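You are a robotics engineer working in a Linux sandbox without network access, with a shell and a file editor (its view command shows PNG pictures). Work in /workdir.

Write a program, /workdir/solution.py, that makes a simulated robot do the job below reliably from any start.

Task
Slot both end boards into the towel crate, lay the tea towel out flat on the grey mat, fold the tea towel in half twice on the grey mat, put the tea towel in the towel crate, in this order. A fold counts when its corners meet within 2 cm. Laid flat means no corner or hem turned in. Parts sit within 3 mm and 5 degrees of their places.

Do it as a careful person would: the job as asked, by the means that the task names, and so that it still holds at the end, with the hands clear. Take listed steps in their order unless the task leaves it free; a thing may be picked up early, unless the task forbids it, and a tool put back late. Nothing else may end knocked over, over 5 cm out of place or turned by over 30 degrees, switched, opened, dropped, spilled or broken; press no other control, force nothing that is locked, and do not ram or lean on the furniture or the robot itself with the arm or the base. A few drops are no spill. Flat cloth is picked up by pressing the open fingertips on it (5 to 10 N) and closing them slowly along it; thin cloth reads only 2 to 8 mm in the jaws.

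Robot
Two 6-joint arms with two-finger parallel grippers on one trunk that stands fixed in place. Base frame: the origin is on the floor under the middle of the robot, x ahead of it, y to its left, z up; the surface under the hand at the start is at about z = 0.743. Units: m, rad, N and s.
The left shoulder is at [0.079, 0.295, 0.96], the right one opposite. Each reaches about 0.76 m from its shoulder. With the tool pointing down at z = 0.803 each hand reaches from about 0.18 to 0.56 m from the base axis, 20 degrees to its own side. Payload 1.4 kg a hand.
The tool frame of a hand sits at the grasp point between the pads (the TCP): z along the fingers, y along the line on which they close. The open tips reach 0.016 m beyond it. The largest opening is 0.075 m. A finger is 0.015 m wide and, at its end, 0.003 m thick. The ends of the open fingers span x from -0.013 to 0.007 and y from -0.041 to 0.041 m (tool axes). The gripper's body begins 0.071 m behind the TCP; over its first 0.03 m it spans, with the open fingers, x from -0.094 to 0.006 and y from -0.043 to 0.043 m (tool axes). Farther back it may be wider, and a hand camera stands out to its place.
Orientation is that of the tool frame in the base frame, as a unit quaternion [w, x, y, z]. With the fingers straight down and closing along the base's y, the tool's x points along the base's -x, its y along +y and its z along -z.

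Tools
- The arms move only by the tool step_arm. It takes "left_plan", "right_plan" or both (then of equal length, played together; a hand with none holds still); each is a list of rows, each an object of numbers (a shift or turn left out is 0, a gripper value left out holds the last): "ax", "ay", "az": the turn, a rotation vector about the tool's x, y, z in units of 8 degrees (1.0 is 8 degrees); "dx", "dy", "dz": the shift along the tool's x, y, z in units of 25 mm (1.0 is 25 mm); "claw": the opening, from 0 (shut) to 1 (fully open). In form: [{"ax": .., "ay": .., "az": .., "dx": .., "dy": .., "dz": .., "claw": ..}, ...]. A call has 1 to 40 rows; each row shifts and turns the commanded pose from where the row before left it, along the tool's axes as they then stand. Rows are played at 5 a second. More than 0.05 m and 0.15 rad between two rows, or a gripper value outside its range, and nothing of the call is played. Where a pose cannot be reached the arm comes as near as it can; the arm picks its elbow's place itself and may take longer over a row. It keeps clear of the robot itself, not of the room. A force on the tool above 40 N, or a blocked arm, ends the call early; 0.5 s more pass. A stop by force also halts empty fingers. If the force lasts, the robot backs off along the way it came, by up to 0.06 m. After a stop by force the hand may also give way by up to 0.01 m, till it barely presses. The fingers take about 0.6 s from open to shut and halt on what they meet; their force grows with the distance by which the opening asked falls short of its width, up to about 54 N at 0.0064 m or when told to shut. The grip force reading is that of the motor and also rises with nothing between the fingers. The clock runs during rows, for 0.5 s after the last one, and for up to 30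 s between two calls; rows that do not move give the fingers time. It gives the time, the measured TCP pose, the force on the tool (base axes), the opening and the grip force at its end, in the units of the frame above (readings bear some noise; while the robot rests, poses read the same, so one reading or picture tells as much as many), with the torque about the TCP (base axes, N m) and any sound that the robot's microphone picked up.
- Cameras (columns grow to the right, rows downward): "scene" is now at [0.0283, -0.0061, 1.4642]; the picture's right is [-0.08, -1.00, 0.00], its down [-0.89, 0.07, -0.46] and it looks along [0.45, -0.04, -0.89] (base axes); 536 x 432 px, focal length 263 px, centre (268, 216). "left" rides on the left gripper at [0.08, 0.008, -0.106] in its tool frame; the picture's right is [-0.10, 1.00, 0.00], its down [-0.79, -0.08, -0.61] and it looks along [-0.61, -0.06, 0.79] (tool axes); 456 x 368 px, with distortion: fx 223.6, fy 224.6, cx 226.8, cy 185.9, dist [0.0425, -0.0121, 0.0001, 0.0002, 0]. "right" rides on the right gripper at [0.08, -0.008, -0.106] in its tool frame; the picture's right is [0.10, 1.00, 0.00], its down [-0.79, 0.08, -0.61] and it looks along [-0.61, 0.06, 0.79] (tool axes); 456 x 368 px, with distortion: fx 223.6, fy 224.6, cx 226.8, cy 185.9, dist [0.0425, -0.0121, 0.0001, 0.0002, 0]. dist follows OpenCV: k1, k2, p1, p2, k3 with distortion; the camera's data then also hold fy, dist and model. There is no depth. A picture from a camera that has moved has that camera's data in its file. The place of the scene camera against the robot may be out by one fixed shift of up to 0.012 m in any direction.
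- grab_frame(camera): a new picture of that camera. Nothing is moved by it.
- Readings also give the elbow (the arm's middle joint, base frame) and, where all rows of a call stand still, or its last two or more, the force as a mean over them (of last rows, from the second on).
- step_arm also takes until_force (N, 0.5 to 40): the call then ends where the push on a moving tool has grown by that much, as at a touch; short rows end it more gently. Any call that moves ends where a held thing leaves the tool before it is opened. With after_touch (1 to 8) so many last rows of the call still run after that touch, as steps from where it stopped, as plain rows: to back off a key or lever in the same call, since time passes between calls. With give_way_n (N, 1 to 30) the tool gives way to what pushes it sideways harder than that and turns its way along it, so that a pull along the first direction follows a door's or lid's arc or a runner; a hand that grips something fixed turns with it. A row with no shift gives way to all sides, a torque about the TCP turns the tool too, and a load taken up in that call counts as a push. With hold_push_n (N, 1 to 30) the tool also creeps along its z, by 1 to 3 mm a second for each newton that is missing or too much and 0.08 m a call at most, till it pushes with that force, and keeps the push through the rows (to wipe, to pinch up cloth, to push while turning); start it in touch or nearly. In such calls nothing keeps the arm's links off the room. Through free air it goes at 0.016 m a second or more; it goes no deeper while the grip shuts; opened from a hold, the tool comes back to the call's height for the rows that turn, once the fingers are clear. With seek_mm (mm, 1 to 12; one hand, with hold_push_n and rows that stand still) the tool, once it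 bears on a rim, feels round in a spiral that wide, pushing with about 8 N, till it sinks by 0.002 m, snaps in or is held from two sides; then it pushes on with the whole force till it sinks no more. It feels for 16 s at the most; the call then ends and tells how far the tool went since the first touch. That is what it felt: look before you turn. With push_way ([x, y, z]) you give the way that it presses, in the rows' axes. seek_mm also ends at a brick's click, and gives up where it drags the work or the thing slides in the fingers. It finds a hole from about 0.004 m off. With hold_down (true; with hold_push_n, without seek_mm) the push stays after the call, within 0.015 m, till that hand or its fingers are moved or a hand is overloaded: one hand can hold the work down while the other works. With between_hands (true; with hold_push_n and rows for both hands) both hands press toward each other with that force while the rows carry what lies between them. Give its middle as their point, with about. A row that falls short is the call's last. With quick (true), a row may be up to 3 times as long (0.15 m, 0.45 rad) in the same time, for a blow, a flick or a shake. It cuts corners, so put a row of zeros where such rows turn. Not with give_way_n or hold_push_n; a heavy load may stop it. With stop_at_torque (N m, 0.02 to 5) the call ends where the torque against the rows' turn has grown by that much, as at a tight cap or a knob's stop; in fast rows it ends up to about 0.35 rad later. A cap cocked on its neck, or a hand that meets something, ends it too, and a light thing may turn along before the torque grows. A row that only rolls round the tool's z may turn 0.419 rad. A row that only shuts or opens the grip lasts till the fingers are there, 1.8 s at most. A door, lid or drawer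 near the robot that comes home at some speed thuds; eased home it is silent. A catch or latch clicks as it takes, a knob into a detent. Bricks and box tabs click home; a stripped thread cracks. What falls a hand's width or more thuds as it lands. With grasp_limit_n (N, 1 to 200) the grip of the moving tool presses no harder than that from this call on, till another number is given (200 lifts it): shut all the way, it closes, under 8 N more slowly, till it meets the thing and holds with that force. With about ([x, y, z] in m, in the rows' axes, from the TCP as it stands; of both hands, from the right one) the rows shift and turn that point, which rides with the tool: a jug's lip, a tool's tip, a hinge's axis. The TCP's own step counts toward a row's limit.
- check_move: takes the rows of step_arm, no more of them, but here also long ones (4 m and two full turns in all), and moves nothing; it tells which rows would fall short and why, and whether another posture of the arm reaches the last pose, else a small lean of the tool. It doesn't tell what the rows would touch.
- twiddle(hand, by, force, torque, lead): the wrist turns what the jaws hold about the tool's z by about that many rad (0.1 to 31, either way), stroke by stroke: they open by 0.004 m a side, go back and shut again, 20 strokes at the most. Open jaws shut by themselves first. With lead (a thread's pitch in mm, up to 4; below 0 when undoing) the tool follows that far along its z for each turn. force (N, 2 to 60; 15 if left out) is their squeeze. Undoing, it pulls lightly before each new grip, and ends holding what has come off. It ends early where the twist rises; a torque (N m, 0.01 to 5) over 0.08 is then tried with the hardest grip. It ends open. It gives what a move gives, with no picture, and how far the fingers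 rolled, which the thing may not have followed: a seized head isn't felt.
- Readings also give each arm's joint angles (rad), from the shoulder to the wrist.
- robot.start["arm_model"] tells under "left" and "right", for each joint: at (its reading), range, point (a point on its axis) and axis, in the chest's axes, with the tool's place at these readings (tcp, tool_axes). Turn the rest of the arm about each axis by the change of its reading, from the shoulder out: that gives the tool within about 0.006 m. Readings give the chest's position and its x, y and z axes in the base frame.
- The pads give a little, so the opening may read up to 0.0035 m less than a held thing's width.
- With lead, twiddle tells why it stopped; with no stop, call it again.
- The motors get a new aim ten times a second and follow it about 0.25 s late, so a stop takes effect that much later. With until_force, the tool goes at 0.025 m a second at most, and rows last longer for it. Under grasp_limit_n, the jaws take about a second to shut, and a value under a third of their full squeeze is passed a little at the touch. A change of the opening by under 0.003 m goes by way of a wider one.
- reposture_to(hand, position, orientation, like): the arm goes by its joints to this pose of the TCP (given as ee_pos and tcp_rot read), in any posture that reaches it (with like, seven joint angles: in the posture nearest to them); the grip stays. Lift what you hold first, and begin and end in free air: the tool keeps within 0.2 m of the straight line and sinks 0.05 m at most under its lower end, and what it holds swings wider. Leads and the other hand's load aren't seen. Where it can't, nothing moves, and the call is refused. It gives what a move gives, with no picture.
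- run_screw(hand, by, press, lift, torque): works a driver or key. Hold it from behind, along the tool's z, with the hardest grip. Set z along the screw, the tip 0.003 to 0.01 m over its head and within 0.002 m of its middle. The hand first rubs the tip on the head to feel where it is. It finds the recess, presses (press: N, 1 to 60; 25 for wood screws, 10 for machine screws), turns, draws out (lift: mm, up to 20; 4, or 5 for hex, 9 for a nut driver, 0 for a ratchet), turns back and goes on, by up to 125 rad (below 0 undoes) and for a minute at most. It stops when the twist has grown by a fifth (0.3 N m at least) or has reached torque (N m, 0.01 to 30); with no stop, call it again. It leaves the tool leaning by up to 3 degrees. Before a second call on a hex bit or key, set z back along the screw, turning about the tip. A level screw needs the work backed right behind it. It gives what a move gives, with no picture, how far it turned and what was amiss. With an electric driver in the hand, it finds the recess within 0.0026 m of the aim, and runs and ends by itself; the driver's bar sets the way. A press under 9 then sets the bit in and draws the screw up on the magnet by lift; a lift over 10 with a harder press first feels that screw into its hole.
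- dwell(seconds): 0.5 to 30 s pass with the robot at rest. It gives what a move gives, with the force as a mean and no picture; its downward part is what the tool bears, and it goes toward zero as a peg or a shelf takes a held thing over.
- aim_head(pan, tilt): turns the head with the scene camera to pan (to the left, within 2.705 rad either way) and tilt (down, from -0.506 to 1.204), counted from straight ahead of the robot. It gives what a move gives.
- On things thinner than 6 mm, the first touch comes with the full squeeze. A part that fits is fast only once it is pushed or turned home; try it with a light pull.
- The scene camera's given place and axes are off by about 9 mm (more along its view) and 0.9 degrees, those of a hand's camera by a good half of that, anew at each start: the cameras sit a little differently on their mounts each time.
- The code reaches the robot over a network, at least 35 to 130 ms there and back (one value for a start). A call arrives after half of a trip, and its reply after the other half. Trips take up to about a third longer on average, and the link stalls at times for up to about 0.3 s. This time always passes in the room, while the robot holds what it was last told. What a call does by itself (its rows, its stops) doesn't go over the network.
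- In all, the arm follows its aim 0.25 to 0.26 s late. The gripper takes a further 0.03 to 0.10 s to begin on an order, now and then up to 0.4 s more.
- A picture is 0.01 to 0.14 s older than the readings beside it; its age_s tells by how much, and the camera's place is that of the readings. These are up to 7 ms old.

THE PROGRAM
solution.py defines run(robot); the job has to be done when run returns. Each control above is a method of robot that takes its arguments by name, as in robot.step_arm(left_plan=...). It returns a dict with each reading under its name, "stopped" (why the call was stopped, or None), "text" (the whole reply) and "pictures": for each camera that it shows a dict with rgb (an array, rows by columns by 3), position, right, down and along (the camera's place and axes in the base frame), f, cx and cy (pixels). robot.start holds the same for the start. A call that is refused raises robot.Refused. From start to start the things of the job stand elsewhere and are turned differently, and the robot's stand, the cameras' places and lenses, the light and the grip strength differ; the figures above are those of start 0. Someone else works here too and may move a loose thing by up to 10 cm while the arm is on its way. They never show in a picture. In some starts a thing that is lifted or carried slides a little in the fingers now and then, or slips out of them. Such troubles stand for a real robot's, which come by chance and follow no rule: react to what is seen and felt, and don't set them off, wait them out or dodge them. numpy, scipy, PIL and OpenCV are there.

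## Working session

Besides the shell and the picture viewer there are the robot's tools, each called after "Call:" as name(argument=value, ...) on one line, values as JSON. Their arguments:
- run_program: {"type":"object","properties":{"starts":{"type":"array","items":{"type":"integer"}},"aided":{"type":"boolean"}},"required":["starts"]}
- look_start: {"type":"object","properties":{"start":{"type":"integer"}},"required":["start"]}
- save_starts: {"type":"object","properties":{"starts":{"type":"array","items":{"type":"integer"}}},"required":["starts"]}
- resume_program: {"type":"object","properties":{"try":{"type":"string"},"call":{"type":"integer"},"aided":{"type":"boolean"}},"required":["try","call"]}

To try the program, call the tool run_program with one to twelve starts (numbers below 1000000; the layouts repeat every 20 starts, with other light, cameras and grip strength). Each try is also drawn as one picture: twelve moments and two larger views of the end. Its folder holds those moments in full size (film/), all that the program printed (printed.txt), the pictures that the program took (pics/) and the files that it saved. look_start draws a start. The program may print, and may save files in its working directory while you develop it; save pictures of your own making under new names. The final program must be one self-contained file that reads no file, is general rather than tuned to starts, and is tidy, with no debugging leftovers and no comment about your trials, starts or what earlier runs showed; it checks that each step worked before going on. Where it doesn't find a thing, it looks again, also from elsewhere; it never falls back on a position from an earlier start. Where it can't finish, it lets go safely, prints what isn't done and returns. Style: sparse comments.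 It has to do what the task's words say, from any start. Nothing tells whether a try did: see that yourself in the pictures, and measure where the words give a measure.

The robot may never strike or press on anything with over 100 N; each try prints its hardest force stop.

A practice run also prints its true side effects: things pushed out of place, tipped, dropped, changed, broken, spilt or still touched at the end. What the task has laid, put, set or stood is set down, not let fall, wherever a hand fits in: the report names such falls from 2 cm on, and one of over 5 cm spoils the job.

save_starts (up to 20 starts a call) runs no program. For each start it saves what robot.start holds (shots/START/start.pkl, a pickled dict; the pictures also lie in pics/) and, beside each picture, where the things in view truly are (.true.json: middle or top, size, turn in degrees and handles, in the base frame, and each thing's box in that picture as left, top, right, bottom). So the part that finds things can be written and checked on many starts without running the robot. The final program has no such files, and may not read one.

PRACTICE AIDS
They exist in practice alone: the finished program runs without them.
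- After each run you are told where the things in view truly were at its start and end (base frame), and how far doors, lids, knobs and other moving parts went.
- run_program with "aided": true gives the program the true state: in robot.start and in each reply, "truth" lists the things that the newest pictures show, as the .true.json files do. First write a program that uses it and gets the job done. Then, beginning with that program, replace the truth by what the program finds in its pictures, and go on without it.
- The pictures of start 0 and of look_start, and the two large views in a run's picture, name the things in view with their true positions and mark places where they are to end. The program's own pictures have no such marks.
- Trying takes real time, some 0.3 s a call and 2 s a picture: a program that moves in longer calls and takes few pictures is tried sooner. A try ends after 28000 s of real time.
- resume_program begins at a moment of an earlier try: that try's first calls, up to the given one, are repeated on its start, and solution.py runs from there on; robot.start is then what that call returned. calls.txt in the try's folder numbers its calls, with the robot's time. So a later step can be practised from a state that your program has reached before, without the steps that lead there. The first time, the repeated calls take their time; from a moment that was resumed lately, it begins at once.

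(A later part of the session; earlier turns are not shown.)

```bash
cd /workdir; cat src/a_core.py src/b_motion.py
```

```text
"""Slots two end boards into a crate, then spreads, folds and stows a tea towel."""
import copy
import itertools
import re

import cv2
import numpy as np
from scipy import ndimage, optimize
from scipy.spatial.transform import Rotation

HANDS = ("left", "right")
SIDE = {"left": 1.0, "right": -1.0}
OTHER = {"left": "right", "right": "left"}
UP = np.array([0.0, 0.0, 1.0])
TIP = 0.016
PLATFORM = np.array([0.156, 0.83])


class Failed(Exception):
    """A step could not be done."""


# ---------------------------------------------------------------- geometry

def unit(v):
    v = np.asarray(v, float)
    return v / max(np.linalg.norm(v), 1e-12)


def norm(v):
    return float(np.linalg.norm(v))


def turn(vector):
    return cv2.Rodrigues(np.asarray(vector, float))[0]


def turn_vector(matrix):
    return Rotation.from_matrix(matrix).as_rotvec()


def wrap(angle, period=2 * np.pi):
    return (angle + period / 2) % period - period / 2


def heading(v):
    return float(np.arctan2(v[1], v[0]))


def level(angle):
    return np.array([np.cos(angle), np.sin(angle), 0.0])


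def at(xy, z):
    return np.array([xy[0], xy[1], z], float)


def pose(position, rotation=np.eye(3)):
    matrix = np.eye(4)
    matrix[:3, :3] = rotation
    matrix[:3, 3] = position
    return matrix


def inverse(frame):
    return pose(-frame[:3, :3].T @ frame[:3, 3], frame[:3, :3].T)


def apply(frame, points):
    return np.asarray(points, float) @ frame[:3, :3].T + frame[:3, 3]


def shifted(frame, by):
    return pose(frame[:3, 3] + by, frame[:3, :3])


def nudged(frame, by):
    """A frame shifted and turned about its own origin along the outer axes."""
    return pose(frame[:3, 3] + by[:3], turn(by[3:6]) @ frame[:3, :3])


def blend(a, b, share):
    spin = turn_vector(a[:3, :3].T @ b[:3, :3])
    return pose(a[:3, 3] + share * (b[:3, 3] - a[:3, 3]), a[:3, :3] @ turn(share * spin))


def gap(a, b):
    return norm(a[:3, 3] - b[:3, 3]), norm(turn_vector(a[:3, :3].T @ b[:3, :3]))


def downward(yaw=0.0, lean=0.0, toward=None):
    """Fingers down, the camera looking along yaw; the tips then swing by lean toward a heading."""
    swing = np.cross(level(yaw if toward is None else toward), UP)
    return turn(lean * swing) @ turn(yaw * UP) @ np.diag([-1.0, 1.0, -1.0])


# ---------------------------------------------------------------- kinematics

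class Arm:
    """Closed-form inverse kinematics: a swivel, three joints in one plane, a side swing and a roll."""

    def __init__(self, model, chest):
        self.used = [i for i, axis in enumerate(model["axis"]) if norm(axis) > 0.5]
        self.rest = np.array(model["at"])[self.used]
        self.range = np.array(model["range"])[self.used]
        self.points = points = apply(chest, np.array(model["point"])[self.used])
        self.axes = axes = np.array([chest[:3, :3] @ unit(model["axis"][i]) for i in self.used])
        self.tool = chest @ pose(model["tcp"], Rotation.from_matrix(np.array(model["tool_axes"]).T).as_matrix())
        self.base = points[0]
        wrist = points[5] + axes[5] * ((points[4] - points[5]) @ axes[5])
        self.wrist = apply(inverse(self.tool), wrist)
        out = level(heading(wrist - self.base))
        self.shoulder = np.array([(points[1] - self.base) @ out, points[1, 2]])
        self.links = [norm(points[2] - points[1]), norm(points[3] - points[2]), norm(wrist - points[3])]
        across = np.cross(UP, out)
        swing = unit(np.cross(wrist - points[3], across))
        self.signs = np.sign([axes[0] @ UP, *(axes[1:4] @ across), axes[4] @ swing, axes[5] @ self.tool[:3, 2]])
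        self.zero = self.rest - self.signs * self.angles(self.tool)

    def angles(self, tool):
        wrist = apply(tool, self.wrist)
        swivel = heading(wrist - self.base)
        out = level(swivel)
        across = np.array([-out[1], out[0], 0.0])
        pointing = tool[:3, 2]
        pitch = np.arctan2(pointing @ out, pointing[2])
        reach = np.array([(wrist - self.base) @ out, wrist[2]]) - self.shoulder
        reach -= self.links[2] * np.array([np.sin(pitch), np.cos(pitch)])
        upper, fore = self.links[:2]
        cosine = np.clip((reach @ reach - upper ** 2 - fore ** 2) / (2 * upper * fore), -0.999, 0.987)
        elbow = np.arccos(cosine)
        lift = np.arctan2(*reach) - np.arctan2(fore * np.sin(elbow), upper + fore * cosine)
        swing = UP * np.sin(pitch) - out * np.cos(pitch)
        roll = np.arctan2(tool[:3, 1] @ swing, -tool[:3, 0] @ swing)
        return np.array([swivel, lift, elbow, pitch - lift - elbow, np.arcsin(np.clip(pointing @ across, -1, 1)), roll])

    def joints(self, tool):
        middle = self.range.mean(1)
        return middle + wrap(self.zero + self.signs * self.angles(tool) - middle)

    def room(self, tool):
        """How far (rad) a pose stays from the ends of the joints; below zero it is out of reach."""
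        joints = self.joints(tool)
        return float(min((joints - self.range[:, 0]).min(), (self.range[:, 1] - joints).min(), (joints[2] - 0.41) / 1.7))

    def nearest(self, tool):
        """The pose itself, or one close to it that the joints allow."""
        return tool if self.room(tool) > 0.01 else self.forward(self.joints(tool).clip(self.range[:, 0] + 0.01, self.range[:, 1] - 0.01))

    def chain(self, joints):
        """The places and axes of the joints, and the pose of the tool."""
        frame, points, axes = np.eye(4), [], []
        for point, axis, angle in zip(self.points, self.axes, joints - self.rest):
            points.append(apply(frame, point))
            axes.append(frame[:3, :3] @ axis)
            spin = turn(axis * angle)
            frame = frame @ pose(point - spin @ point, spin)
        return np.array(points), np.array(axes), frame @ self.tool

    def forward(self, joints):
        return self.chain(joints)[2]

    def balls(self, tool, width):
        """Balls (x, y, z, radius) that cover the hand and then the forearm."""
        joints = self.chain(self.joints(tool))[0]
        hand = np.array([(0, 0, 0, 0.014 + 0.4 * width), (-0.02, 0, -0.04, 0.033 + 0.4 * width), (-0.044, 0, -0.085, 0.055),
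                         (-0.044, 0, -0.135, 0.048), (0.035, 0, -0.12, 0.025), (0.087, 0, -0.113, 0.03)])
        centres = np.vstack([apply(tool, hand[:, :3]), joints[4], np.linspace(joints[3], joints[2], 5)])
        return np.c_[centres, np.r_[hand[:, 3], np.full(6, 0.057)]]

    def off_trunk(self, tool, width):
        """How far the arm stays from the robot's mast, its platform and the arm's own column."""
        balls = self.balls(tool, width)
        mast = np.linalg.norm(np.maximum(np.abs(balls[:, :2]) - (0.145, 0.07), 0), axis=1) - np.minimum(balls[:, 3], 0.045)
        above = np.maximum(balls[:7, 2] - self.shoulder[1], 0)
        column = np.linalg.norm(np.c_[balls[:7, :2] - self.base[:2], above], axis=1) - balls[:7, 3] - 0.075
        fingers = apply(tool, [(x, side * (width / 2 + 0.027), TIP) for x in (-0.094, 0.007) for side in (-1, 1)])
        balls = np.vstack([balls[2:], np.c_[fingers, np.zeros(4)]])
        beyond = balls[:, [0, 2]] - PLATFORM
        platform = np.linalg.norm(np.maximum(beyond, 0), axis=1) + np.minimum(beyond.max(1), 0) - balls[:, 3]
        return float(min(mast.min(), column.min(), platform.min()))

    def bearing(self, point):
        return heading(np.asarray(point)[:2] - self.base[:2])


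def apart(balls, others):
    """The gap between two sets of balls; leading axes broadcast."""
    a, b = balls[..., :, None, :], others[..., None, :, :]
    return (np.linalg.norm(a[..., :3] - b[..., :3], axis=-1) - a[..., 3] - b[..., 3]).min((-1, -2))


class Drift:
    """A Kalman filter for how far a hand lies from its readings: tool, joint zeros, sag and arm base."""

    def __init__(self, arm, wrist=(0.0, 0.0)):
        self.arm = arm
        self.settled = False
        self.values = np.r_[-0.0007, 0, -0.0018, np.zeros(6), wrist, 0, np.radians([-1.2, -0.6, -1.9, -5.7]), 0.002, 0, -0.003, 0, -0.015, 0]
        spread = np.r_[0.0006, 0.0006, 0.0015, np.radians([0.4, 0.4, 0.4, 0.7, 0.7, 0.7, 2, 2, 2, 1, 1, 1, 1.5]),
                       0.014, 0.012, 0.003, 0.006, 0.006, 0.015]
        self.doubt = np.diag(spread ** 2)
        self.noise = np.diag(np.r_[np.full(3, 0.0007), np.full(3, 0.002)] ** 2)

    def slopes(self, told):
        points, axes, _ = self.arm.chain(self.arm.joints(told))
        swings = np.c_[np.cross(axes, told[:3, 3] - points), axes].T
        levers = np.cross(axes, apply(told, (-0.044, 0, -0.1)) - points)[:, 2]
        base = np.eye(6)
        base[:3, 3:] = np.cross(np.eye(3), told[:3, 3] - self.arm.base).T
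        return np.hstack([np.kron(np.eye(2), told[:3, :3]), swings, (swings * levers)[:, 1:5], base])

    def true(self, told):
        return nudged(told, self.slopes(told) @ self.values)

    def told(self, true):
        guess = nudged(true, -self.slopes(true) @ self.values)
        return nudged(true, -self.slopes(guess) @ self.values)

    def covariance(self, told):
        slopes = self.slopes(told)
        return slopes @ self.doubt @ slopes.T + self.noise

    def learn(self, told, change, left_over):
        """Takes in that the hand was found off by change, with that covariance left over."""
        before = self.covariance(told)
        gain = self.doubt @ self.slopes(told).T @ np.linalg.inv(before)
        self.values = self.values + gain @ change
        self.doubt = self.doubt - gain @ (before - left_over) @ gain.T


# ---------------------------------------------------------------- pictures

class View:
    """A picture, freed of lens distortion, with the pose of its camera."""

    def __init__(self, picture):
        self.lens = np.array([[picture["f"], 0, picture["cx"] - 0.5],
                              [0, picture.get("fy", picture["f"]), picture["cy"] - 0.5], [0, 0, 1.0]])
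        self.rgb = np.ascontiguousarray(picture["rgb"], np.uint8)
        if picture.get("dist") is not None:
            size = self.rgb.shape[1::-1]
            maps = cv2.initUndistortRectifyMap(self.lens, np.array(picture["dist"], float), None, self.lens, size, cv2.CV_32FC1)
            self.rgb = cv2.remap(self.rgb, *maps, cv2.INTER_CUBIC, borderMode=cv2.BORDER_REPLICATE)
        axes = np.array([picture["right"], picture["down"], picture["along"]]).T
        self.told = pose(picture["position"], Rotation.from_matrix(axes).as_matrix())
        self.pose = self.told
        self.smooth = cv2.GaussianBlur(self.rgb.astype(np.float32), (0, 0), 0.7)
        self.hidden = np.zeros(self.rgb.shape[:2], np.uint8)
        self.agreement = 0.0

    def project(self, points, camera=None):
        local = apply(inverse(self.pose if camera is None else camera), points)
        return (local / np.maximum(local[..., 2:], 1e-3)) @ self.lens[:2].T

    def rays(self, pixels, camera=None):
        pixels = np.asarray(pixels, float)
        local = np.concatenate([pixels, np.ones_like(pixels[..., :1])], -1) @ np.linalg.inv(self.lens).T
        return local @ (self.pose if camera is None else camera)[:3, :3].T

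    def on_level(self, pixels, z, camera=None):
        origin = (self.pose if camera is None else camera)[:3, 3]
        rays = self.rays(pixels, camera)
        return origin + rays * (z - origin[2]) / np.minimum(rays[..., 2:], -1e-3)


# ---------------------------------------------------------------- motion

OPENING = 0.075
EMPTY = 0.0008
CRUISE = 0.92
ROW_KEYS = ("dx", "dy", "dz", "ax", "ay", "az")
ROW_UNITS = np.repeat([0.025, np.radians(8)], 3)


class Halted(Failed):
    """A move ended before its last row."""


def row_between(a, b):
    step = inverse(a) @ b
    return dict(zip(ROW_KEYS, (np.r_[step[:3, 3], turn_vector(step[:3, :3])] / ROW_UNITS).round(5).tolist()))


def row_step(row):
    values = ROW_UNITS * [row.get(key, 0.0) for key in ROW_KEYS]
    return pose(values[:3], turn(values[3:]))


def subdivided(tracks, longest):
    """Puts in rows wherever a step of a hand shifts or turns farther than one row may."""
    finer = {hand: track[:1] for hand, track in tracks.items()}
    for legs in zip(*(zip(track, track[1:]) for track in tracks.values())):
        count = int(max(max(gap(a[0], b[0]) / longest) for a, b in legs)) + 1
        for track, ((a, _), (b, width)) in zip(finer.values(), legs):
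            track += [(blend(a, b, part / count), width) for part in range(1, count + 1)]
    return finer


def paced(paths, speed, spin):
    """Resamples the hands' paths together into one pose a row."""
    legs = max(map(len, paths.values())) - 1
    paths = {hand: path + path[-1:] * (legs + 1 - len(path)) for hand, path in paths.items()}
    seconds = [max(max(np.divide(gap(*path[leg:leg + 2]), (speed, spin))) for path in paths.values()) + 1e-6 for leg in range(legs)]
    clock = np.r_[0, np.cumsum(seconds)]
    places = np.interp(np.linspace(0, clock[-1], int(5 * clock[-1]) + 2)[1:], clock, np.arange(legs + 1)).clip(0, legs - 1e-9)
    return {hand: [blend(*path[int(place):int(place) + 2], place % 1) for place in places] for hand, path in paths.items()}


class Body:
    """The robot, moved through true poses in the base frame."""

    def __init__(self, robot):
        self.robot = robot
        self.state = robot.start
        chest = pose(self.state["chest position"], np.array(self.state["chest axes"]).T)
        self.arms = {hand: Arm(robot.start["arm_model"][hand], chest) for hand in HANDS}
        self.drift = {hand: Drift(arm) for hand, arm in self.arms.items()}
        self.command = {hand: self.told(hand) for hand in HANDS}

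    def told(self, hand):
        w, x, y, z = self.state[hand + "_tcp_rot"]
        return pose(self.state[hand + "_ee_pos"], Rotation.from_quat([x, y, z, w]).as_matrix())

    def tool(self, hand):
        return self.drift[hand].true(self.told(hand))

    def aim(self, hand):
        return self.drift[hand].true(self.command[hand])

    def width(self, hand):
        return self.state[hand + "_grip_width"]

    def grips(self, hand):
        return self.width(hand) > EMPTY and (self.width(hand) < 0.01 or self.state[hand + "_grip_force"] > 3)

    def force(self, hand):
        return np.array(self.state[hand + "_wrist_force"])

    def look(self, camera):
        return View(self.robot.grab_frame(camera=camera)["pictures"][camera])

    def play(self, rows, **options):
        """Plays rows of step_arm and returns why they ended early, if they did."""
        try:
            self.state = self.robot.step_arm(**{hand + "_plan": plan for hand, plan in rows.items()}, **options)
        except self.robot.Refused as refusal:
            raise Failed(f"a move was refused: {refusal}") from refusal
        reason = self.state["stopped"] or next((f"{key}: {self.state[key]}" for key in self.state if "out of reach" in key), None)
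        for hand, plan in rows.items():
            self.command[hand] = self.told(hand) if reason else np.linalg.multi_dot([self.command[hand], *map(row_step, plan)])
        return reason

    def jaws(self, widths, **options):
        self.play({hand: [{"claw": width / OPENING}, {}] for hand, width in widths.items()}, **options)

    def step(self, tracks, **options):
        """Plays one row for each pose and opening (None keeps it) of the hands' tracks."""
        tracks = {hand: [(self.arms[hand].nearest(self.drift[hand].told(tool)), width) for tool, width in track] for hand, track in tracks.items()}
        longest = np.array([0.048, 0.145]) * (3 if options.get("quick") else 1)
        while any(tracks.values()):
            tracks = subdivided({hand: [(self.command[hand], None), *track] for hand, track in tracks.items()}, longest)
            rows = {hand: [row_between(last, told) | ({} if width is None else {"claw": float(np.clip(width / OPENING, 0, 1))})
                           for (last, _), (told, width) in zip(track, track[1:41])] for hand, track in tracks.items()}
            holding = [hand for hand in HANDS if self.grips(hand)]
            reason = self.play(rows, **options)
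            if reason and ("left the tool" not in reason or any(self.width(hand) < EMPTY for hand in holding)):
                raise Halted(reason)
            played = int(re.search(r"\d+", f"{reason} 40")[0])
            tracks = {hand: track[1 + max(played, 1):] for hand, track in tracks.items()}

    def follow(self, paths, speed=0.2, spin=0.6, width=None, **options):
        """Leads the hands together through their lists of poses."""
        paths = paced({hand: [self.aim(hand), *path] for hand, path in paths.items()}, speed, spin)
        widths = width if isinstance(width, dict) else dict.fromkeys(paths, width)
        self.step({hand: [(tool, widths[hand]) for tool in path] for hand, path in paths.items()}, **options)

    def move(self, hand, *path, **options):
        self.follow({hand: path}, **options)

    def sink(self, hand, push):
        """How far below a surface the command must lie for the soft arm to push with that force."""
        return 0.003 + 0.0042 * push * norm((self.told(hand)[:3, 3] - self.arms[hand].base)[:2])

    def astray(self, hand):
        """How far, sideways, the hand has come to rest from its command."""
        return at((self.told(hand) - self.command[hand])[:3, 3], 0.0)

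    def room(self, hand, tool):
        return self.arms[hand].room(self.drift[hand].told(tool))

    def off_trunk(self, hand, tool, width=0.0):
        return self.arms[hand].off_trunk(self.drift[hand].told(tool), width)

    def in_reach(self, hand, goal, about=(0, 0, 0)):
        """The pose, leaned about a point of the tool as far as the arm's reach or the trunk demands."""
        arm, point = self.arms[hand], apply(goal, about)
        swing = np.cross(level(arm.bearing(point)), UP)
        found = []
        for lean in np.radians([*range(0, -27 * int(point[0] < 0.35), -3), *range(0, 110, 2)]):
            rotation = turn(lean * swing) @ goal[:3, :3]
            leaned = pose(point - rotation @ about, rotation)
            if arm.room(leaned) > 0 and self.room(hand, leaned) > 0.08:
                found.append((self.off_trunk(hand, leaned, self.width(hand)), leaned))
                if found[-1][0] > 0.01 or len(found) > 9:
                    break
        if not found:
            raise Failed(f"the {hand} hand cannot reach {point.round(2)}")
        return max(found, key=lambda option: option[0])[1]

    def risen(self, hand, tool):
        return self.in_reach(hand, shifted(tool, UP * (CRUISE - tool[2, 3]))) if tool[2, 3] < CRUISE else tool

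    def waiting(self, hand, swivel=0.0):
        angle = SIDE[hand] * swivel
        return pose(at(self.arms[hand].base + 0.29 * level(angle), 0.97), downward(angle))

    def route(self, hand, *stops):
        """Joint-wise from stop to stop, kept at the cruising height."""
        arm = self.arms[hand]
        joints = [arm.joints(stop) for stop in stops]
        between = [arm.forward(q) for a, b in zip(joints, joints[1:]) for q in np.linspace(a, b, 12 // (len(stops) - 1) + 1)[1:]]
        return [self.risen(hand, tool) if tool[2, 3] < CRUISE - 0.01 else tool for tool in between]

    def between_arms(self, paths):
        """The least gap between the arms along paths of equal length."""
        return float(apart(*(np.array([self.arms[hand].balls(tool, self.width(hand)) for tool in paths.get(hand, [self.tool(hand)])])
                             for hand in HANDS)).min())

    def clearance(self, paths):
        trunk = min(self.off_trunk(hand, tool, self.width(hand)) for hand, path in paths.items() for tool in path)
        return min(trunk, self.between_arms(paths) - 0.008)

    def aloft(self, tools):
        """Poses at the cruising height over these, moved aside where the arms would meet there."""
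        for aside in (0.0, 0.03, 0.06, 0.09):
            risen = {hand: self.risen(hand, shifted(tool, (0, SIDE[hand] * aside, 0))) for hand, tool in tools.items()}
            if self.between_arms({hand: [tool] for hand, tool in risen.items()}) > 0.04:
                break
        return risen

    def travel(self, goals, width=None, speed=0.22):
        """Up, across and down to the goals, by the first way that keeps the arms clear."""
        starts, ends = self.aloft({hand: self.aim(hand) for hand in goals}), self.aloft(goals)
        enough = min(0.015, self.clearance({hand: [starts[hand], ends[hand]] for hand in goals}) - 0.004)
        ways = []
        for detours, late in itertools.product(((), HANDS[:1], HANDS[1:], HANDS), (None, *HANDS)):
            paths = {}
            for hand in goals:
                route = self.route(hand, starts[hand], *[self.waiting(hand)] * (hand in detours), ends[hand])
                paths[hand] = [starts[hand]] * 8 + route if hand == late else [starts[hand]] + route + route[-1:] * 7
            ways.append((self.clearance(paths), paths))
            if ways[-1][0] > enough:
                break
        room, paths = max(ways, key=lambda way: way[0])
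        if room < enough - 0.02:
            raise Failed("the arms have no clear way")
        self.follow({hand: path + [goals[hand]] for hand, path in paths.items()}, speed=speed, spin=0.68, width=width)

    def park(self, hands=HANDS):
        goals = {hand: self.waiting(hand, 1.1) for hand in hands}
        goals = {hand: goal for hand, goal in goals.items() if gap(self.tool(hand), goal)[0] > 0.06}
        if goals:
            self.travel(goals)
```

```bash
cd /workdir; cat src/f_cloth.py
```

```text
# ---------------------------------------------------------------- handling cloth

PINCH = np.array([0.0, 0.0, TIP])
V = dict(slant=0.2, back=0.08, share=0.5, plough=0.004, past=0.003, shift=0.008, pre=0.012, lean=0.6, grip=200)


def tips_at(point, rotation):
    return pose(point - rotation @ PINCH, rotation)


def laying(way, *stops):
    """The offsets by which hanging cloth is laid along way; a stop is how far back and how high the hands are."""
    return [UP * rise - way * back for a, b in zip(stops, stops[1:]) for back, rise in np.linspace(a, b, 4)]


def skimming(way, depth, skim, drag=0.0):
    """Laying in which the hem of cloth that hangs that deep skims the ground first, so that it trails."""
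    touch = depth - 0.03
    return laying(way, (drag + touch + 0.01 + skim, touch + 0.05), (drag + touch + 0.01, touch), (drag + 0.02, 0.025), (0.0, 0.018))


def conveying(holds, middle, across, span):
    """The holds, moved so that the line between their marks gets that middle and heading, and set that far apart."""
    left, right = (at(holds[hand].mark.point, 0) for hand in HANDS)
    motion = pose(at(middle, 0), turn(UP * wrap(across - heading(left - right)))) @ pose(-(left + right) / 2)
    slack = span - norm(holds["left"].point - holds["right"].point)
    return {hand: hold.moved(shifted(motion, SIDE[hand] * slack / 2 * level(across))) for hand, hold in holds.items()}


class Hold:
    """A pinch that ends at point: one finger comes in along inward, or both evenly. It is aimed by mark, a point of the rim."""

    push, sweep = 11.0, np.zeros(3)

    def __init__(self, point, inward, width, mark=None, cost=0.0, even=False):
        self.point, self.inward, self.width, self.mark, self.cost = at(point, MAT_Z), inward, width, mark, cost
        self.even, self.sides, self.rotation, self.balls = even, (-1, 1), None, None

    def moved(self, motion):
        hold = copy.copy(self)
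        hold.point, hold.inward, hold.rotation = apply(motion, self.point), motion[:3, :3] @ self.inward, motion[:3, :3] @ self.rotation
        hold.mark, hold.balls, hold.cost = None, None, 0.0
        return hold

    def tilted(self, angle):
        return turn(angle * np.cross(self.inward, UP)) @ self.rotation

    def tilt(self, opened):
        return 0.0

    def awkward(self, outward, lean):
        return (lean - 0.1) ** 2

    def pose(self, opened=1.0, rise=0.0, outward=0.0):
        rotation = self.tilted(self.tilt(opened))
        lift = rise + np.abs(rotation[2, :2]) @ (0.007, opened * self.width / 2)
        return tips_at(self.point - self.inward * (outward + (0 if self.even else opened * self.width / 2)) + UP * lift, rotation)


class Scoop(Hold):
    """A pinch of all layers at an edge: the outer finger slides in on the ground, and the hand tilts to keep it there."""

    DEPTH, PLEAT = 0.062, 0.054
    push, pile = 4.0, 0.0044

    def __init__(self, mark):
        super().__init__(mark.point + self.DEPTH * mark.inward, mark.inward, self.DEPTH + 0.008, mark)

    def tilt(self, opened):
        return min(self.pile / (opened * self.width + 1e-6), 0.2)

    def awkward(self, outward, lean):
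        return 5 * lean ** 2 + 4 * max(self.inward @ outward - 0.3, 0)


class Wedge(Scoop):
    """A hold on a crease: the slanted lower finger slides under it, so that the jaws shut without shifting the layers."""

    DEPTH, SLANT = 0.052, 0.85
    push = 0.0

    def __init__(self, mark):
        Hold.__init__(self, mark.point - 0.012 * mark.inward, mark.inward, 0.05, mark)
        self.sides = (-1,)

    def pose(self, opened=1.0, rise=0.0, outward=0.0):
        rotation = self.tilted(self.SLANT)
        across = rotation[:, 1] * np.sign(rotation[2, 1])
        return tips_at(self.point - self.inward * outward + UP * (rise + 0.003) + across * opened * self.width / 2, rotation)


class Hands:
    """What the two hands can do with cloth."""

    def __init__(self, world):
        self.world, self.body = world, world.body

    def tip(self, hand):
        return apply(self.body.tool(hand), PINCH)

    def holds(self, hand):
        return self.body.grips(hand)

    def outline(self, view=None, z=CLOTH_Z):
        return Outline(Chart(view or self.world.overview(), z, self.world.frames["table"][:3, 3] - (0.04, 0, 0), (0.78, 1.2), 0.002))

    def close_up(self, hand, point):
        return Outline(Chart(self.world.peek(hand), CLOTH_Z, point, 0.22, 0.001))

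    def look_down(self, hand, point):
        """A picture from straight above a point, with the fingers higher than the crate."""
        body = self.body
        rotations = [downward(body.arms[hand].bearing(point) + roll, -0.42) for roll in np.linspace(-1.8, 1.8, 13)]
        options = [pose(at(point, MAT_Z + 0.24) - rotation @ self.world.mount[hand][:3, 3], rotation) for rotation in rotations]
        tool = max(options, key=lambda tool: min(body.room(hand, tool), 10 * body.off_trunk(hand, tool, OPENING), 0.2) - 0.1 * SIDE[hand] * tool[1, 2])
        body.travel({hand: body.in_reach(hand, tool, PINCH)}, width=OPENING)
        return self.world.peek(hand)

    def eased(self, hand, tool):
        """A pose with the fingertips where they are, turned and leaned till the arm can take it."""
        point = apply(tool, PINCH)
        roll = wrap(heading(-tool[:3, 0]) - self.body.arms[hand].bearing(point))
        for limit in (2.1, 1.9, 1.7, 1.4):
            turned = tips_at(point, turn(UP * (np.clip(roll, -limit, limit) - roll)) @ tool[:3, :3])
            if abs(self.body.arms[hand].joints(turned)[5]) < 1.9:
                break
        return self.body.in_reach(hand, turned, PINCH)

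    def spaced(self, tools):
        """Reachable poses with the fingertips where they are, the hands leaning apart as far as they must."""
        options, points = [], {hand: apply(tool, PINCH) for hand, tool in tools.items()}
        for lean in np.arange(0, min(1.0, 0.01 + 6 * min(max(point[2] - MAT_Z, 0) for point in points.values())), 0.12):
            poses = {}
            for hand, point in points.items():
                swing = np.cross(unit(points.get(OTHER[hand], point) - point), UP)
                poses[hand] = self.eased(hand, tips_at(point, turn(lean * swing) @ tools[hand][:3, :3]))
            options.append((self.body.between_arms({hand: [tool] for hand, tool in poses.items()}), poses))
            if len(tools) < 2 or options[-1][0] > 0.022:
                break
        return max(options, key=lambda option: option[0])[1]

    def paths(self, stops):
        stops = [self.spaced(tools) for tools in stops]
        return {hand: [tools[hand] for tools in stops] for hand in stops[0]}

    def posed(self, hand, holds):
        """The ways in which the hand can take these holds."""
        arm, drift, able = self.body.arms[hand], self.body.drift[hand], []
        for hold, side, lean in itertools.product(holds, (-1, 1), np.radians(range(-20, 41, 5))):
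            option = copy.copy(hold)
            option.sides, option.rotation = (side,), downward(heading(hold.inward) + side * np.pi / 2, lean)
            if side not in hold.sides or arm.room(option.pose()) < 0:
                continue
            told = drift.told(option.pose())
            reach = min(arm.room(shifted(told, UP * 0.04)), arm.room(drift.told(shifted(option.pose(0, 0.02), hold.sweep))))
            if reach < 0.04:
                continue
            room = min(min(arm.off_trunk(shifted(told, on - UP * 0.015), hold.width), self.world.off_things(shifted(option.pose(), on), hold.width))
                       for on in np.unique([0 * hold.sweep, hold.sweep], axis=0))
            if room > 0.004:
                option.balls = arm.balls(option.pose(0.5), hold.width)
                option.cost += 30 * max(0.02 - room, 0) + 2 * max(0.15 - reach, 0) + 0.03 * arm.joints(told)[5] ** 2
                option.cost += hold.awkward(level(arm.bearing(hold.point)), lean)
                able.append(option)
        return able

    def choose(self, holds):
        """The cheapest hold for each hand that keeps the arms apart, and the cost; None if there is none."""
        able = {hand: options if options and options[0].balls is not None else self.posed(hand, options) for hand, options in holds.items()}
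        if not all(able.values()):
            return None, np.inf
        balls = [np.array([hold.balls for hold in able[hand]] if hand in able else
                          [self.body.arms[hand].balls(self.body.tool(hand), self.body.width(hand))]) for hand in HANDS]
        left, right = (np.array([hold.cost for hold in able[hand]] if hand in able else [0.0]) for hand in HANDS)
        room = apart(balls[0][:, None], balls[1][None])
        cost = np.where(room > 0.012, left[:, None] + right[None] + 30 * np.maximum(0.03 - room, 0), np.inf)
        best = dict(zip(HANDS, np.unravel_index(cost.argmin(), cost.shape)))
        return ({hand: able[hand][best[hand]] for hand in able} if np.isfinite(cost.min()) else None), cost.min()

    def chosen(self, holds):
        holds, _ = self.choose(holds)
        if holds is None:
            raise Failed("the towel is out of reach")
        return holds

    def aim(self, hand, hold):
        """Sets a hold right by a look from close by."""
        outline, mark = self.close_up(hand, hold.point), hold.mark
        corners = [corner for corner in outline.corners if norm(corner.point - mark.point) < 0.025 and corner.inward @ mark.inward > 0.8]
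        if mark.quality > 0 and corners:
            shift = corners[0].point - mark.point
        elif outline.clear[tuple(np.int32(outline.chart.cell(mark.point)))]:
            shift = mark.inward * max((outline.edge(mark.point, mark.inward, 0.03).point - mark.point) @ mark.inward, -0.012)
        else:
            shift = np.zeros(3)
        hold.point, hold.mark = hold.point + shift, Corner(mark.point + shift, mark.inward, mark.quality)

    def approach(self, holds):
        """Brings the fingertips just over their holds; returns by how much each hand's command must be set off."""
        body = self.body
        above = self.spaced({hand: hold.pose(rise=0.05) for hand, hold in holds.items()})
        if all(gap(body.tool(hand), above[hand])[0] < 0.07 and gap(body.tool(hand), above[hand])[1] < 0.4 for hand in holds):
            body.follow({hand: [tool] for hand, tool in above.items()}, width=OPENING)
        else:
            body.travel(above, width=OPENING)
        for hand, hold in holds.items():
            if hold.mark:
                self.aim(hand, hold)
        body.follow({hand: [hold.pose(rise=0.02)] for hand, hold in holds.items()}, 0.07, width={hand: hold.width for hand, hold in holds.items()})
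        return {hand: -0.7 * body.astray(hand) for hand in holds}

    def pinch(self, holds, tries=3):
        """Presses the open fingertips on the cloth, shuts them and lifts a little; a hand that gets none tries wider."""
        body, tracks = self.body, {}
        for hand, offset in self.approach(holds).items():
            hold, sink = holds[hand], body.sink(hand, holds[hand].push)
            steps = [(1, rise) for rise in (0.008, 0, -sink / 2, -sink, -sink, -sink)]
            steps += [(share, -sink) for share in (*np.linspace(1, 0, 11)[1:], 0)] + [(0, rise) for rise in (-sink / 2, 0.005, 0.02)]
            tracks[hand] = [(shifted(hold.pose(share, rise), offset), share * hold.width) for share, rise in steps]
        body.step(tracks, grasp_limit_n=V['grip'])
        note('pinch', {h: (mm(v.point[:2]), round(np.degrees(heading(v.inward))), round(v.width, 3), v.mark and round(float(v.mark.quality), 2), nearest_corner(self.world, (v.mark or v).point), body.width(h)) for h, v in holds.items()})
        missed = {hand: hold for hand, hold in holds.items() if body.width(hand) < 0.0013}
        if missed and tries > 1:
            body.jaws(dict.fromkeys(missed, 0.04))
            for hold in missed.values():
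                wider = min(0.012, OPENING - hold.width)
                hold.point = hold.point + hold.inward * wider * (not hold.even) + (hold.mark or hold).inward * 0.003
                hold.width += wider
            self.pinch(missed, tries - 1)
        self.check(holds)

    def gather(self, hand, hold):
        """Slides the outer finger in while the inner one stands: the command must run ahead of the soft arm for that."""
        body = self.body
        offset, low = self.approach({hand: hold})[hand], -body.sink(hand, hold.push)

        def play(*steps):
            body.step({hand: [(shifted(hold.pose(opened, rise, -lead), offset), opened * hold.width) for opened, rise, lead in steps]}, grasp_limit_n=200)
            behind = (apply(hold.pose(steps[-1][0]), PINCH) - self.tip(hand)) @ hold.inward
            note('gather', np.round(steps[-1], 3), 'behind', mm(behind), mm(self.tip(hand)[2]), body.width(hand), body.force(hand))
            return behind

        lead, hold.pile = -0.003 - V['pre'], 0.001 if V['pre'] else Scoop.pile
        behind = start = play(*((1, rise, lead) for rise in (0.008, 0, low, low)))
        while behind > min(start - 0.002 - V['pre'], 0.002) and lead < 0.04:
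            lead += max(0.004, 0.7 * behind)
            behind = play((1, low, lead))
        hold.pile = Scoop.pile
        for stage in np.linspace(0.92, 0.3, 9).reshape(3, 3):
            lead += 0.7 * play(*((opened, low, lead) for opened in stage))
        play((0.2, low, 0.8 * lead), (0.1, low, 0.6 * lead), (0, low, 0.4 * lead), (0, low, 0.4 * lead), (0, 0.005, 0.008), (0, 0.02, 0.008))
        self.check([hand])

    def scoop(self, hand, hold):
        """Takes up all layers at an edge: where one stays on the ground, the rest is put back and it is tried again."""
        body = self.body
        for _ in range(4):
            self.gather(hand, hold)
            body.move(hand, self.eased(hand, hold.pose(0, 0.035, -0.01)), speed=0.08)
            outline = self.close_up(hand, hold.mark.point)
            offsets = (outline.chart.points - hold.mark.point) @ np.array([hold.inward, np.cross(UP, hold.inward)]).T
            place = (np.abs(offsets - (0.009, 0)) < (0.007, 0.015)).all(-1) & outline.chart.seen
            note('scooped', place.sum(), (place & outline.mask).sum())
            if (place & outline.mask).sum() < 0.3 * place.sum():
                return
            body.step({hand: [(hold.pose(*step), step[0] * hold.width) for step in
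                              ((0, 0.03, 0.012), (0, 0.01, 0.02), (0, 0.004, 0.025), (0.4, 0.004, 0.025), (0.4, 0.004, 0.035), (0.4, 0.03, 0.035))]})
        raise Failed("a layer of the towel stays behind")

    def wedge(self, hand, hold):
        """Takes up a crease with all its layers."""
        body, offset, deep = self.body, self.approach({hand: hold})[hand], -hold.DEPTH

        def play(*steps):
            body.step({hand: [(shifted(hold.pose(*step), offset), step[0] * hold.width) for step in steps]}, grasp_limit_n=200)

        play(*((1, rise, 0) for rise in (0.008, 0, -0.005, -0.005, -0.002)), *((1, -0.0015, outward) for outward in np.linspace(0, deep, 9)),
             *((opened, -0.003, deep) for opened in (1, 0.8, 0.6, 0.4, 0.2, 0, 0)), (0, 0.005, deep), (0, 0.02, deep))
        note('wedged', body.width(hand), mm((self.tip(hand) - hold.mark.point) @ hold.inward))
        if body.width(hand) < 0.0029:
            play((0, 0.003, deep), *((0.6, 0.003, outward) for outward in np.linspace(deep, 0.01, 7)), (0.6, 0.03, 0.01))
            raise Failed("the jaws hold too few layers")

    def check(self, hands):
        for hand in hands:
            if not self.holds(hand):
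                raise Failed(f"the {hand} hand holds no cloth")

    def carry(self, lines, rotations, speed=0.18):
        """Leads the fingertips through lists of points while the hands turn evenly to their rotations."""
        body, stops = self.body, list(zip(*lines.values()))
        turns = {hand: (body.aim(hand), pose((0, 0, 0), rotations[hand])) for hand in lines}
        body.follow(self.paths([{hand: tips_at(np.array(point), blend(*turns[hand], count / len(stops))[:3, :3]) for hand, point in zip(lines, points)}
                                for count, points in enumerate(stops, 1)]), speed=speed)
        self.check(lines)

    def span(self):
        return norm(self.tip("left") - self.tip("right"))

    def swing(self, ends, rotations, speed=0.18):
        """Carries cloth to these points, rising before it travels, without stretching it between the hands."""
        starts = {hand: self.tip(hand) for hand in ends}
        first, last = (sum(points.values()) / len(points) for points in (starts, ends))
        lines = {}
        for hand in ends:
            a, b = starts[hand] - first, ends[hand] - last
            lines[hand] = [first + (last - first) * share ** np.array([1.5, 1.5, 1])
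                           + np.interp(share, (0, 1), (norm(a), norm(b))) * level(heading(a) + share * wrap(heading(b) - heading(a)))
                           for share in np.linspace(0, 1, 8)[1:]]
        self.carry(lines, rotations, speed)

    def lay(self, goals, line):
        rotations = {hand: goal.rotation for hand, goal in goals.items()}
        self.swing({hand: goal.point + line[0] + UP * 0.02 for hand, goal in goals.items()}, rotations)
        self.carry({hand: goal.point + line for hand, goal in goals.items()}, rotations, 0.12)

    def tauten(self, step=0.012):
        """Draws the hands apart till the cloth between them is taut; returns its span."""
        body, way = self.body, unit(self.tip("left") - self.tip("right"))
        for _ in range(20):
            body.step({hand: [(shifted(body.aim(hand), SIDE[hand] * step * way), None)] for hand in HANDS})
            self.check(HANDS)
            lag = (body.astray("right") - body.astray("left")) @ way
            if lag > 0.011 or self.span() > norm(TOWEL):
                break
        body.step({hand: [(shifted(body.aim(hand), -SIDE[hand] * (lag / 2 + 0.004) * way), None)] for hand in HANDS})
        note('taut', lag, self.span())
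        return self.span()

    def rise(self, hands, by=0.06):
        body = self.body
        body.follow(self.paths([{hand: shifted(body.aim(hand), UP * by) for hand in hands}]), speed=0.12)

    def let_go(self, hands):
        self.body.jaws(dict.fromkeys(hands, 0.045))
        self.rise(hands)

    def unpinch(self, holds):
        """Sets pinched corners down and draws their pleats out again."""
        tracks = {}
        for hand, hold in holds.items():
            low = -self.body.sink(hand, 6)
            steps = [(0, 0.01, -0.006), (0, 0.003, -0.014), (0, low / 2, -0.016), (0, low, -0.016), (0, low, -0.016)]
            steps += [(share, low, -0.016) for share in np.linspace(0, 1, 6)[1:]]
            steps += [(1, low, outward) for outward in (-0.008, 0, 0.008, 0.016, 0.016)] + [(1, 0.005, 0.016), (1, 0.02, 0.016)]
            tracks[hand] = [(hold.pose(*step), step[0] * hold.width) for step in steps]
        self.body.step(tracks)
        self.rise(holds, 0.045)

    def stretch(self, hand, hold):
        """Smooths the cloth at a hem: the inner finger holds it down while the outer one strokes outward."""
        offset, low = self.approach({hand: hold})[hand], -self.body.sink(hand, 8)
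        steps = [(0.6, rise, 0) for rise in (0.02, 0.02, 0.008, 0, low / 2, low, low)] + [(share, low, 0) for share in np.linspace(0.6, 1, 7)]
        steps += [(1, low, outward) for outward in (0.008, 0.016, 0.022, 0.022)] + [(1, 0.005, 0.016), (1, 0.02, 0.016)]
        self.body.step({hand: [(self.eased(hand, shifted(hold.pose(*step), offset)), step[0] * hold.width) for step in steps]})
        self.rise([hand], 0.045)

    def leave_crease(self, holds, way):
        """Sets a pinched crease down and tips it over along way."""
        steps = [(0.008, 0, None), (0.004, 0, None), (0.004, 0, 0.012), (0.004, 0, 0.024), (0.006, 0, 0.024)]
        steps += [(0.009, on, None) for on in (0.01, 0.02, 0.03, 0.03)] + [(0.03, 0.03, None)]
        self.body.step({hand: [(self.eased(hand, shifted(hold.pose(0, rise), way * on)), width) for rise, on, width in steps]
                        for hand, hold in holds.items()})
        self.rise(holds, 0.045)

    def unroll(self, hand, rotation, hem, corners, pile):
        """Sets turned-over hems down, ploughs their pleat open with the rear finger and pats them flat, there and at the corner."""
        body, way = self.body, -hem.inward
        rear = -np.sign(rotation[:, 1] @ way) * np.array([0, 0.5, 0])
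        back, clear, low = Scoop.PLEAT, pile + V['plough'], -body.sink(hand, 2)
        steps = [(hem.point, back, pile + rise, width) for rise, width in
                 ((0.004, 0), (0, 0), (0, 0.012), (0, 0.024), (0.001, 0.048), *[(V['plough'], 0.07)] * 3)]
        steps += [(hem.point, short, clear, 0.036 + 0.6 * short) for short in np.linspace(back - 0.005, 0.005, 9)]
        press = [(0.005, clear), (0.003, low), (0.003, low), (0.003, clear), (0.01, 0.035)]
        steps += [(hem.point, short, rise, 0.036) for short, rise in press]
        for corner in corners:
            aside = corner + 0.014 * unit(hem.point - corner)
            steps += [(aside + inside * (hem.point - aside), short, rise, 0.036) for inside, short, rise in
                      ((0.7, 0.05, 0.035), (0.7, 0.06, clear), (0.45, 0.06, clear), (0.2, 0.052, clear), (0, 0.04, clear), (0, 0.028, clear), (0, 0.016, clear))]
            steps += [(aside, short, rise, 0.036) for short, rise in press]
        track = []
        for place, short, rise, width in (*steps, (aside, 0.03, 0.065, 0.036)):
            finger = PINCH + rear * width
            tool = pose(place + UP * rise - short * way - rotation @ finger, rotation)
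            track.append((shifted(body.in_reach(hand, tool, finger), -0.7 * body.astray(hand)), width))
        body.step({hand: track})

    def stroke(self, hand, point, shift):
        """Draws the uppermost layer at a point along by shift, with the fingertips resting lightly on it."""
        body = self.body
        holds = [Hold(point, level(angle), 0.015, even=True) for angle in np.arange(6) * np.pi / 6]
        for hold in holds:
            hold.point[2], hold.sweep = MAT_Z + 0.003, shift
        hold = self.chosen({hand: holds})[hand]
        offset, low = self.approach({hand: hold})[hand], -body.sink(hand, 2)
        body.step({hand: [(shifted(hold.pose(1, rise), offset), None) for rise in (0.008, 0, low, low)]})
        start, way = self.tip(hand), unit(shift)
        lead, missing = norm(shift) + 0.004, norm(shift)
        while missing > 0.002 and lead < norm(shift) + 0.04:
            body.move(hand, self.eased(hand, shifted(hold.pose(1, low), offset + lead * way)), speed=0.05)
            missing = norm(shift) - (self.tip(hand) - start) @ way
            lead += max(missing, 0.004)
        here = body.tool(hand)
        note('stroke', hand, mm(point[:2]), mm(shift[:2]), mm(self.tip(hand) - start), mm(lead), body.force(hand))
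        body.step({hand: [(self.eased(hand, shifted(here, UP * rise)), None) for rise in (low, 0.01, 0.025, 0.045, 0.06)]})
```

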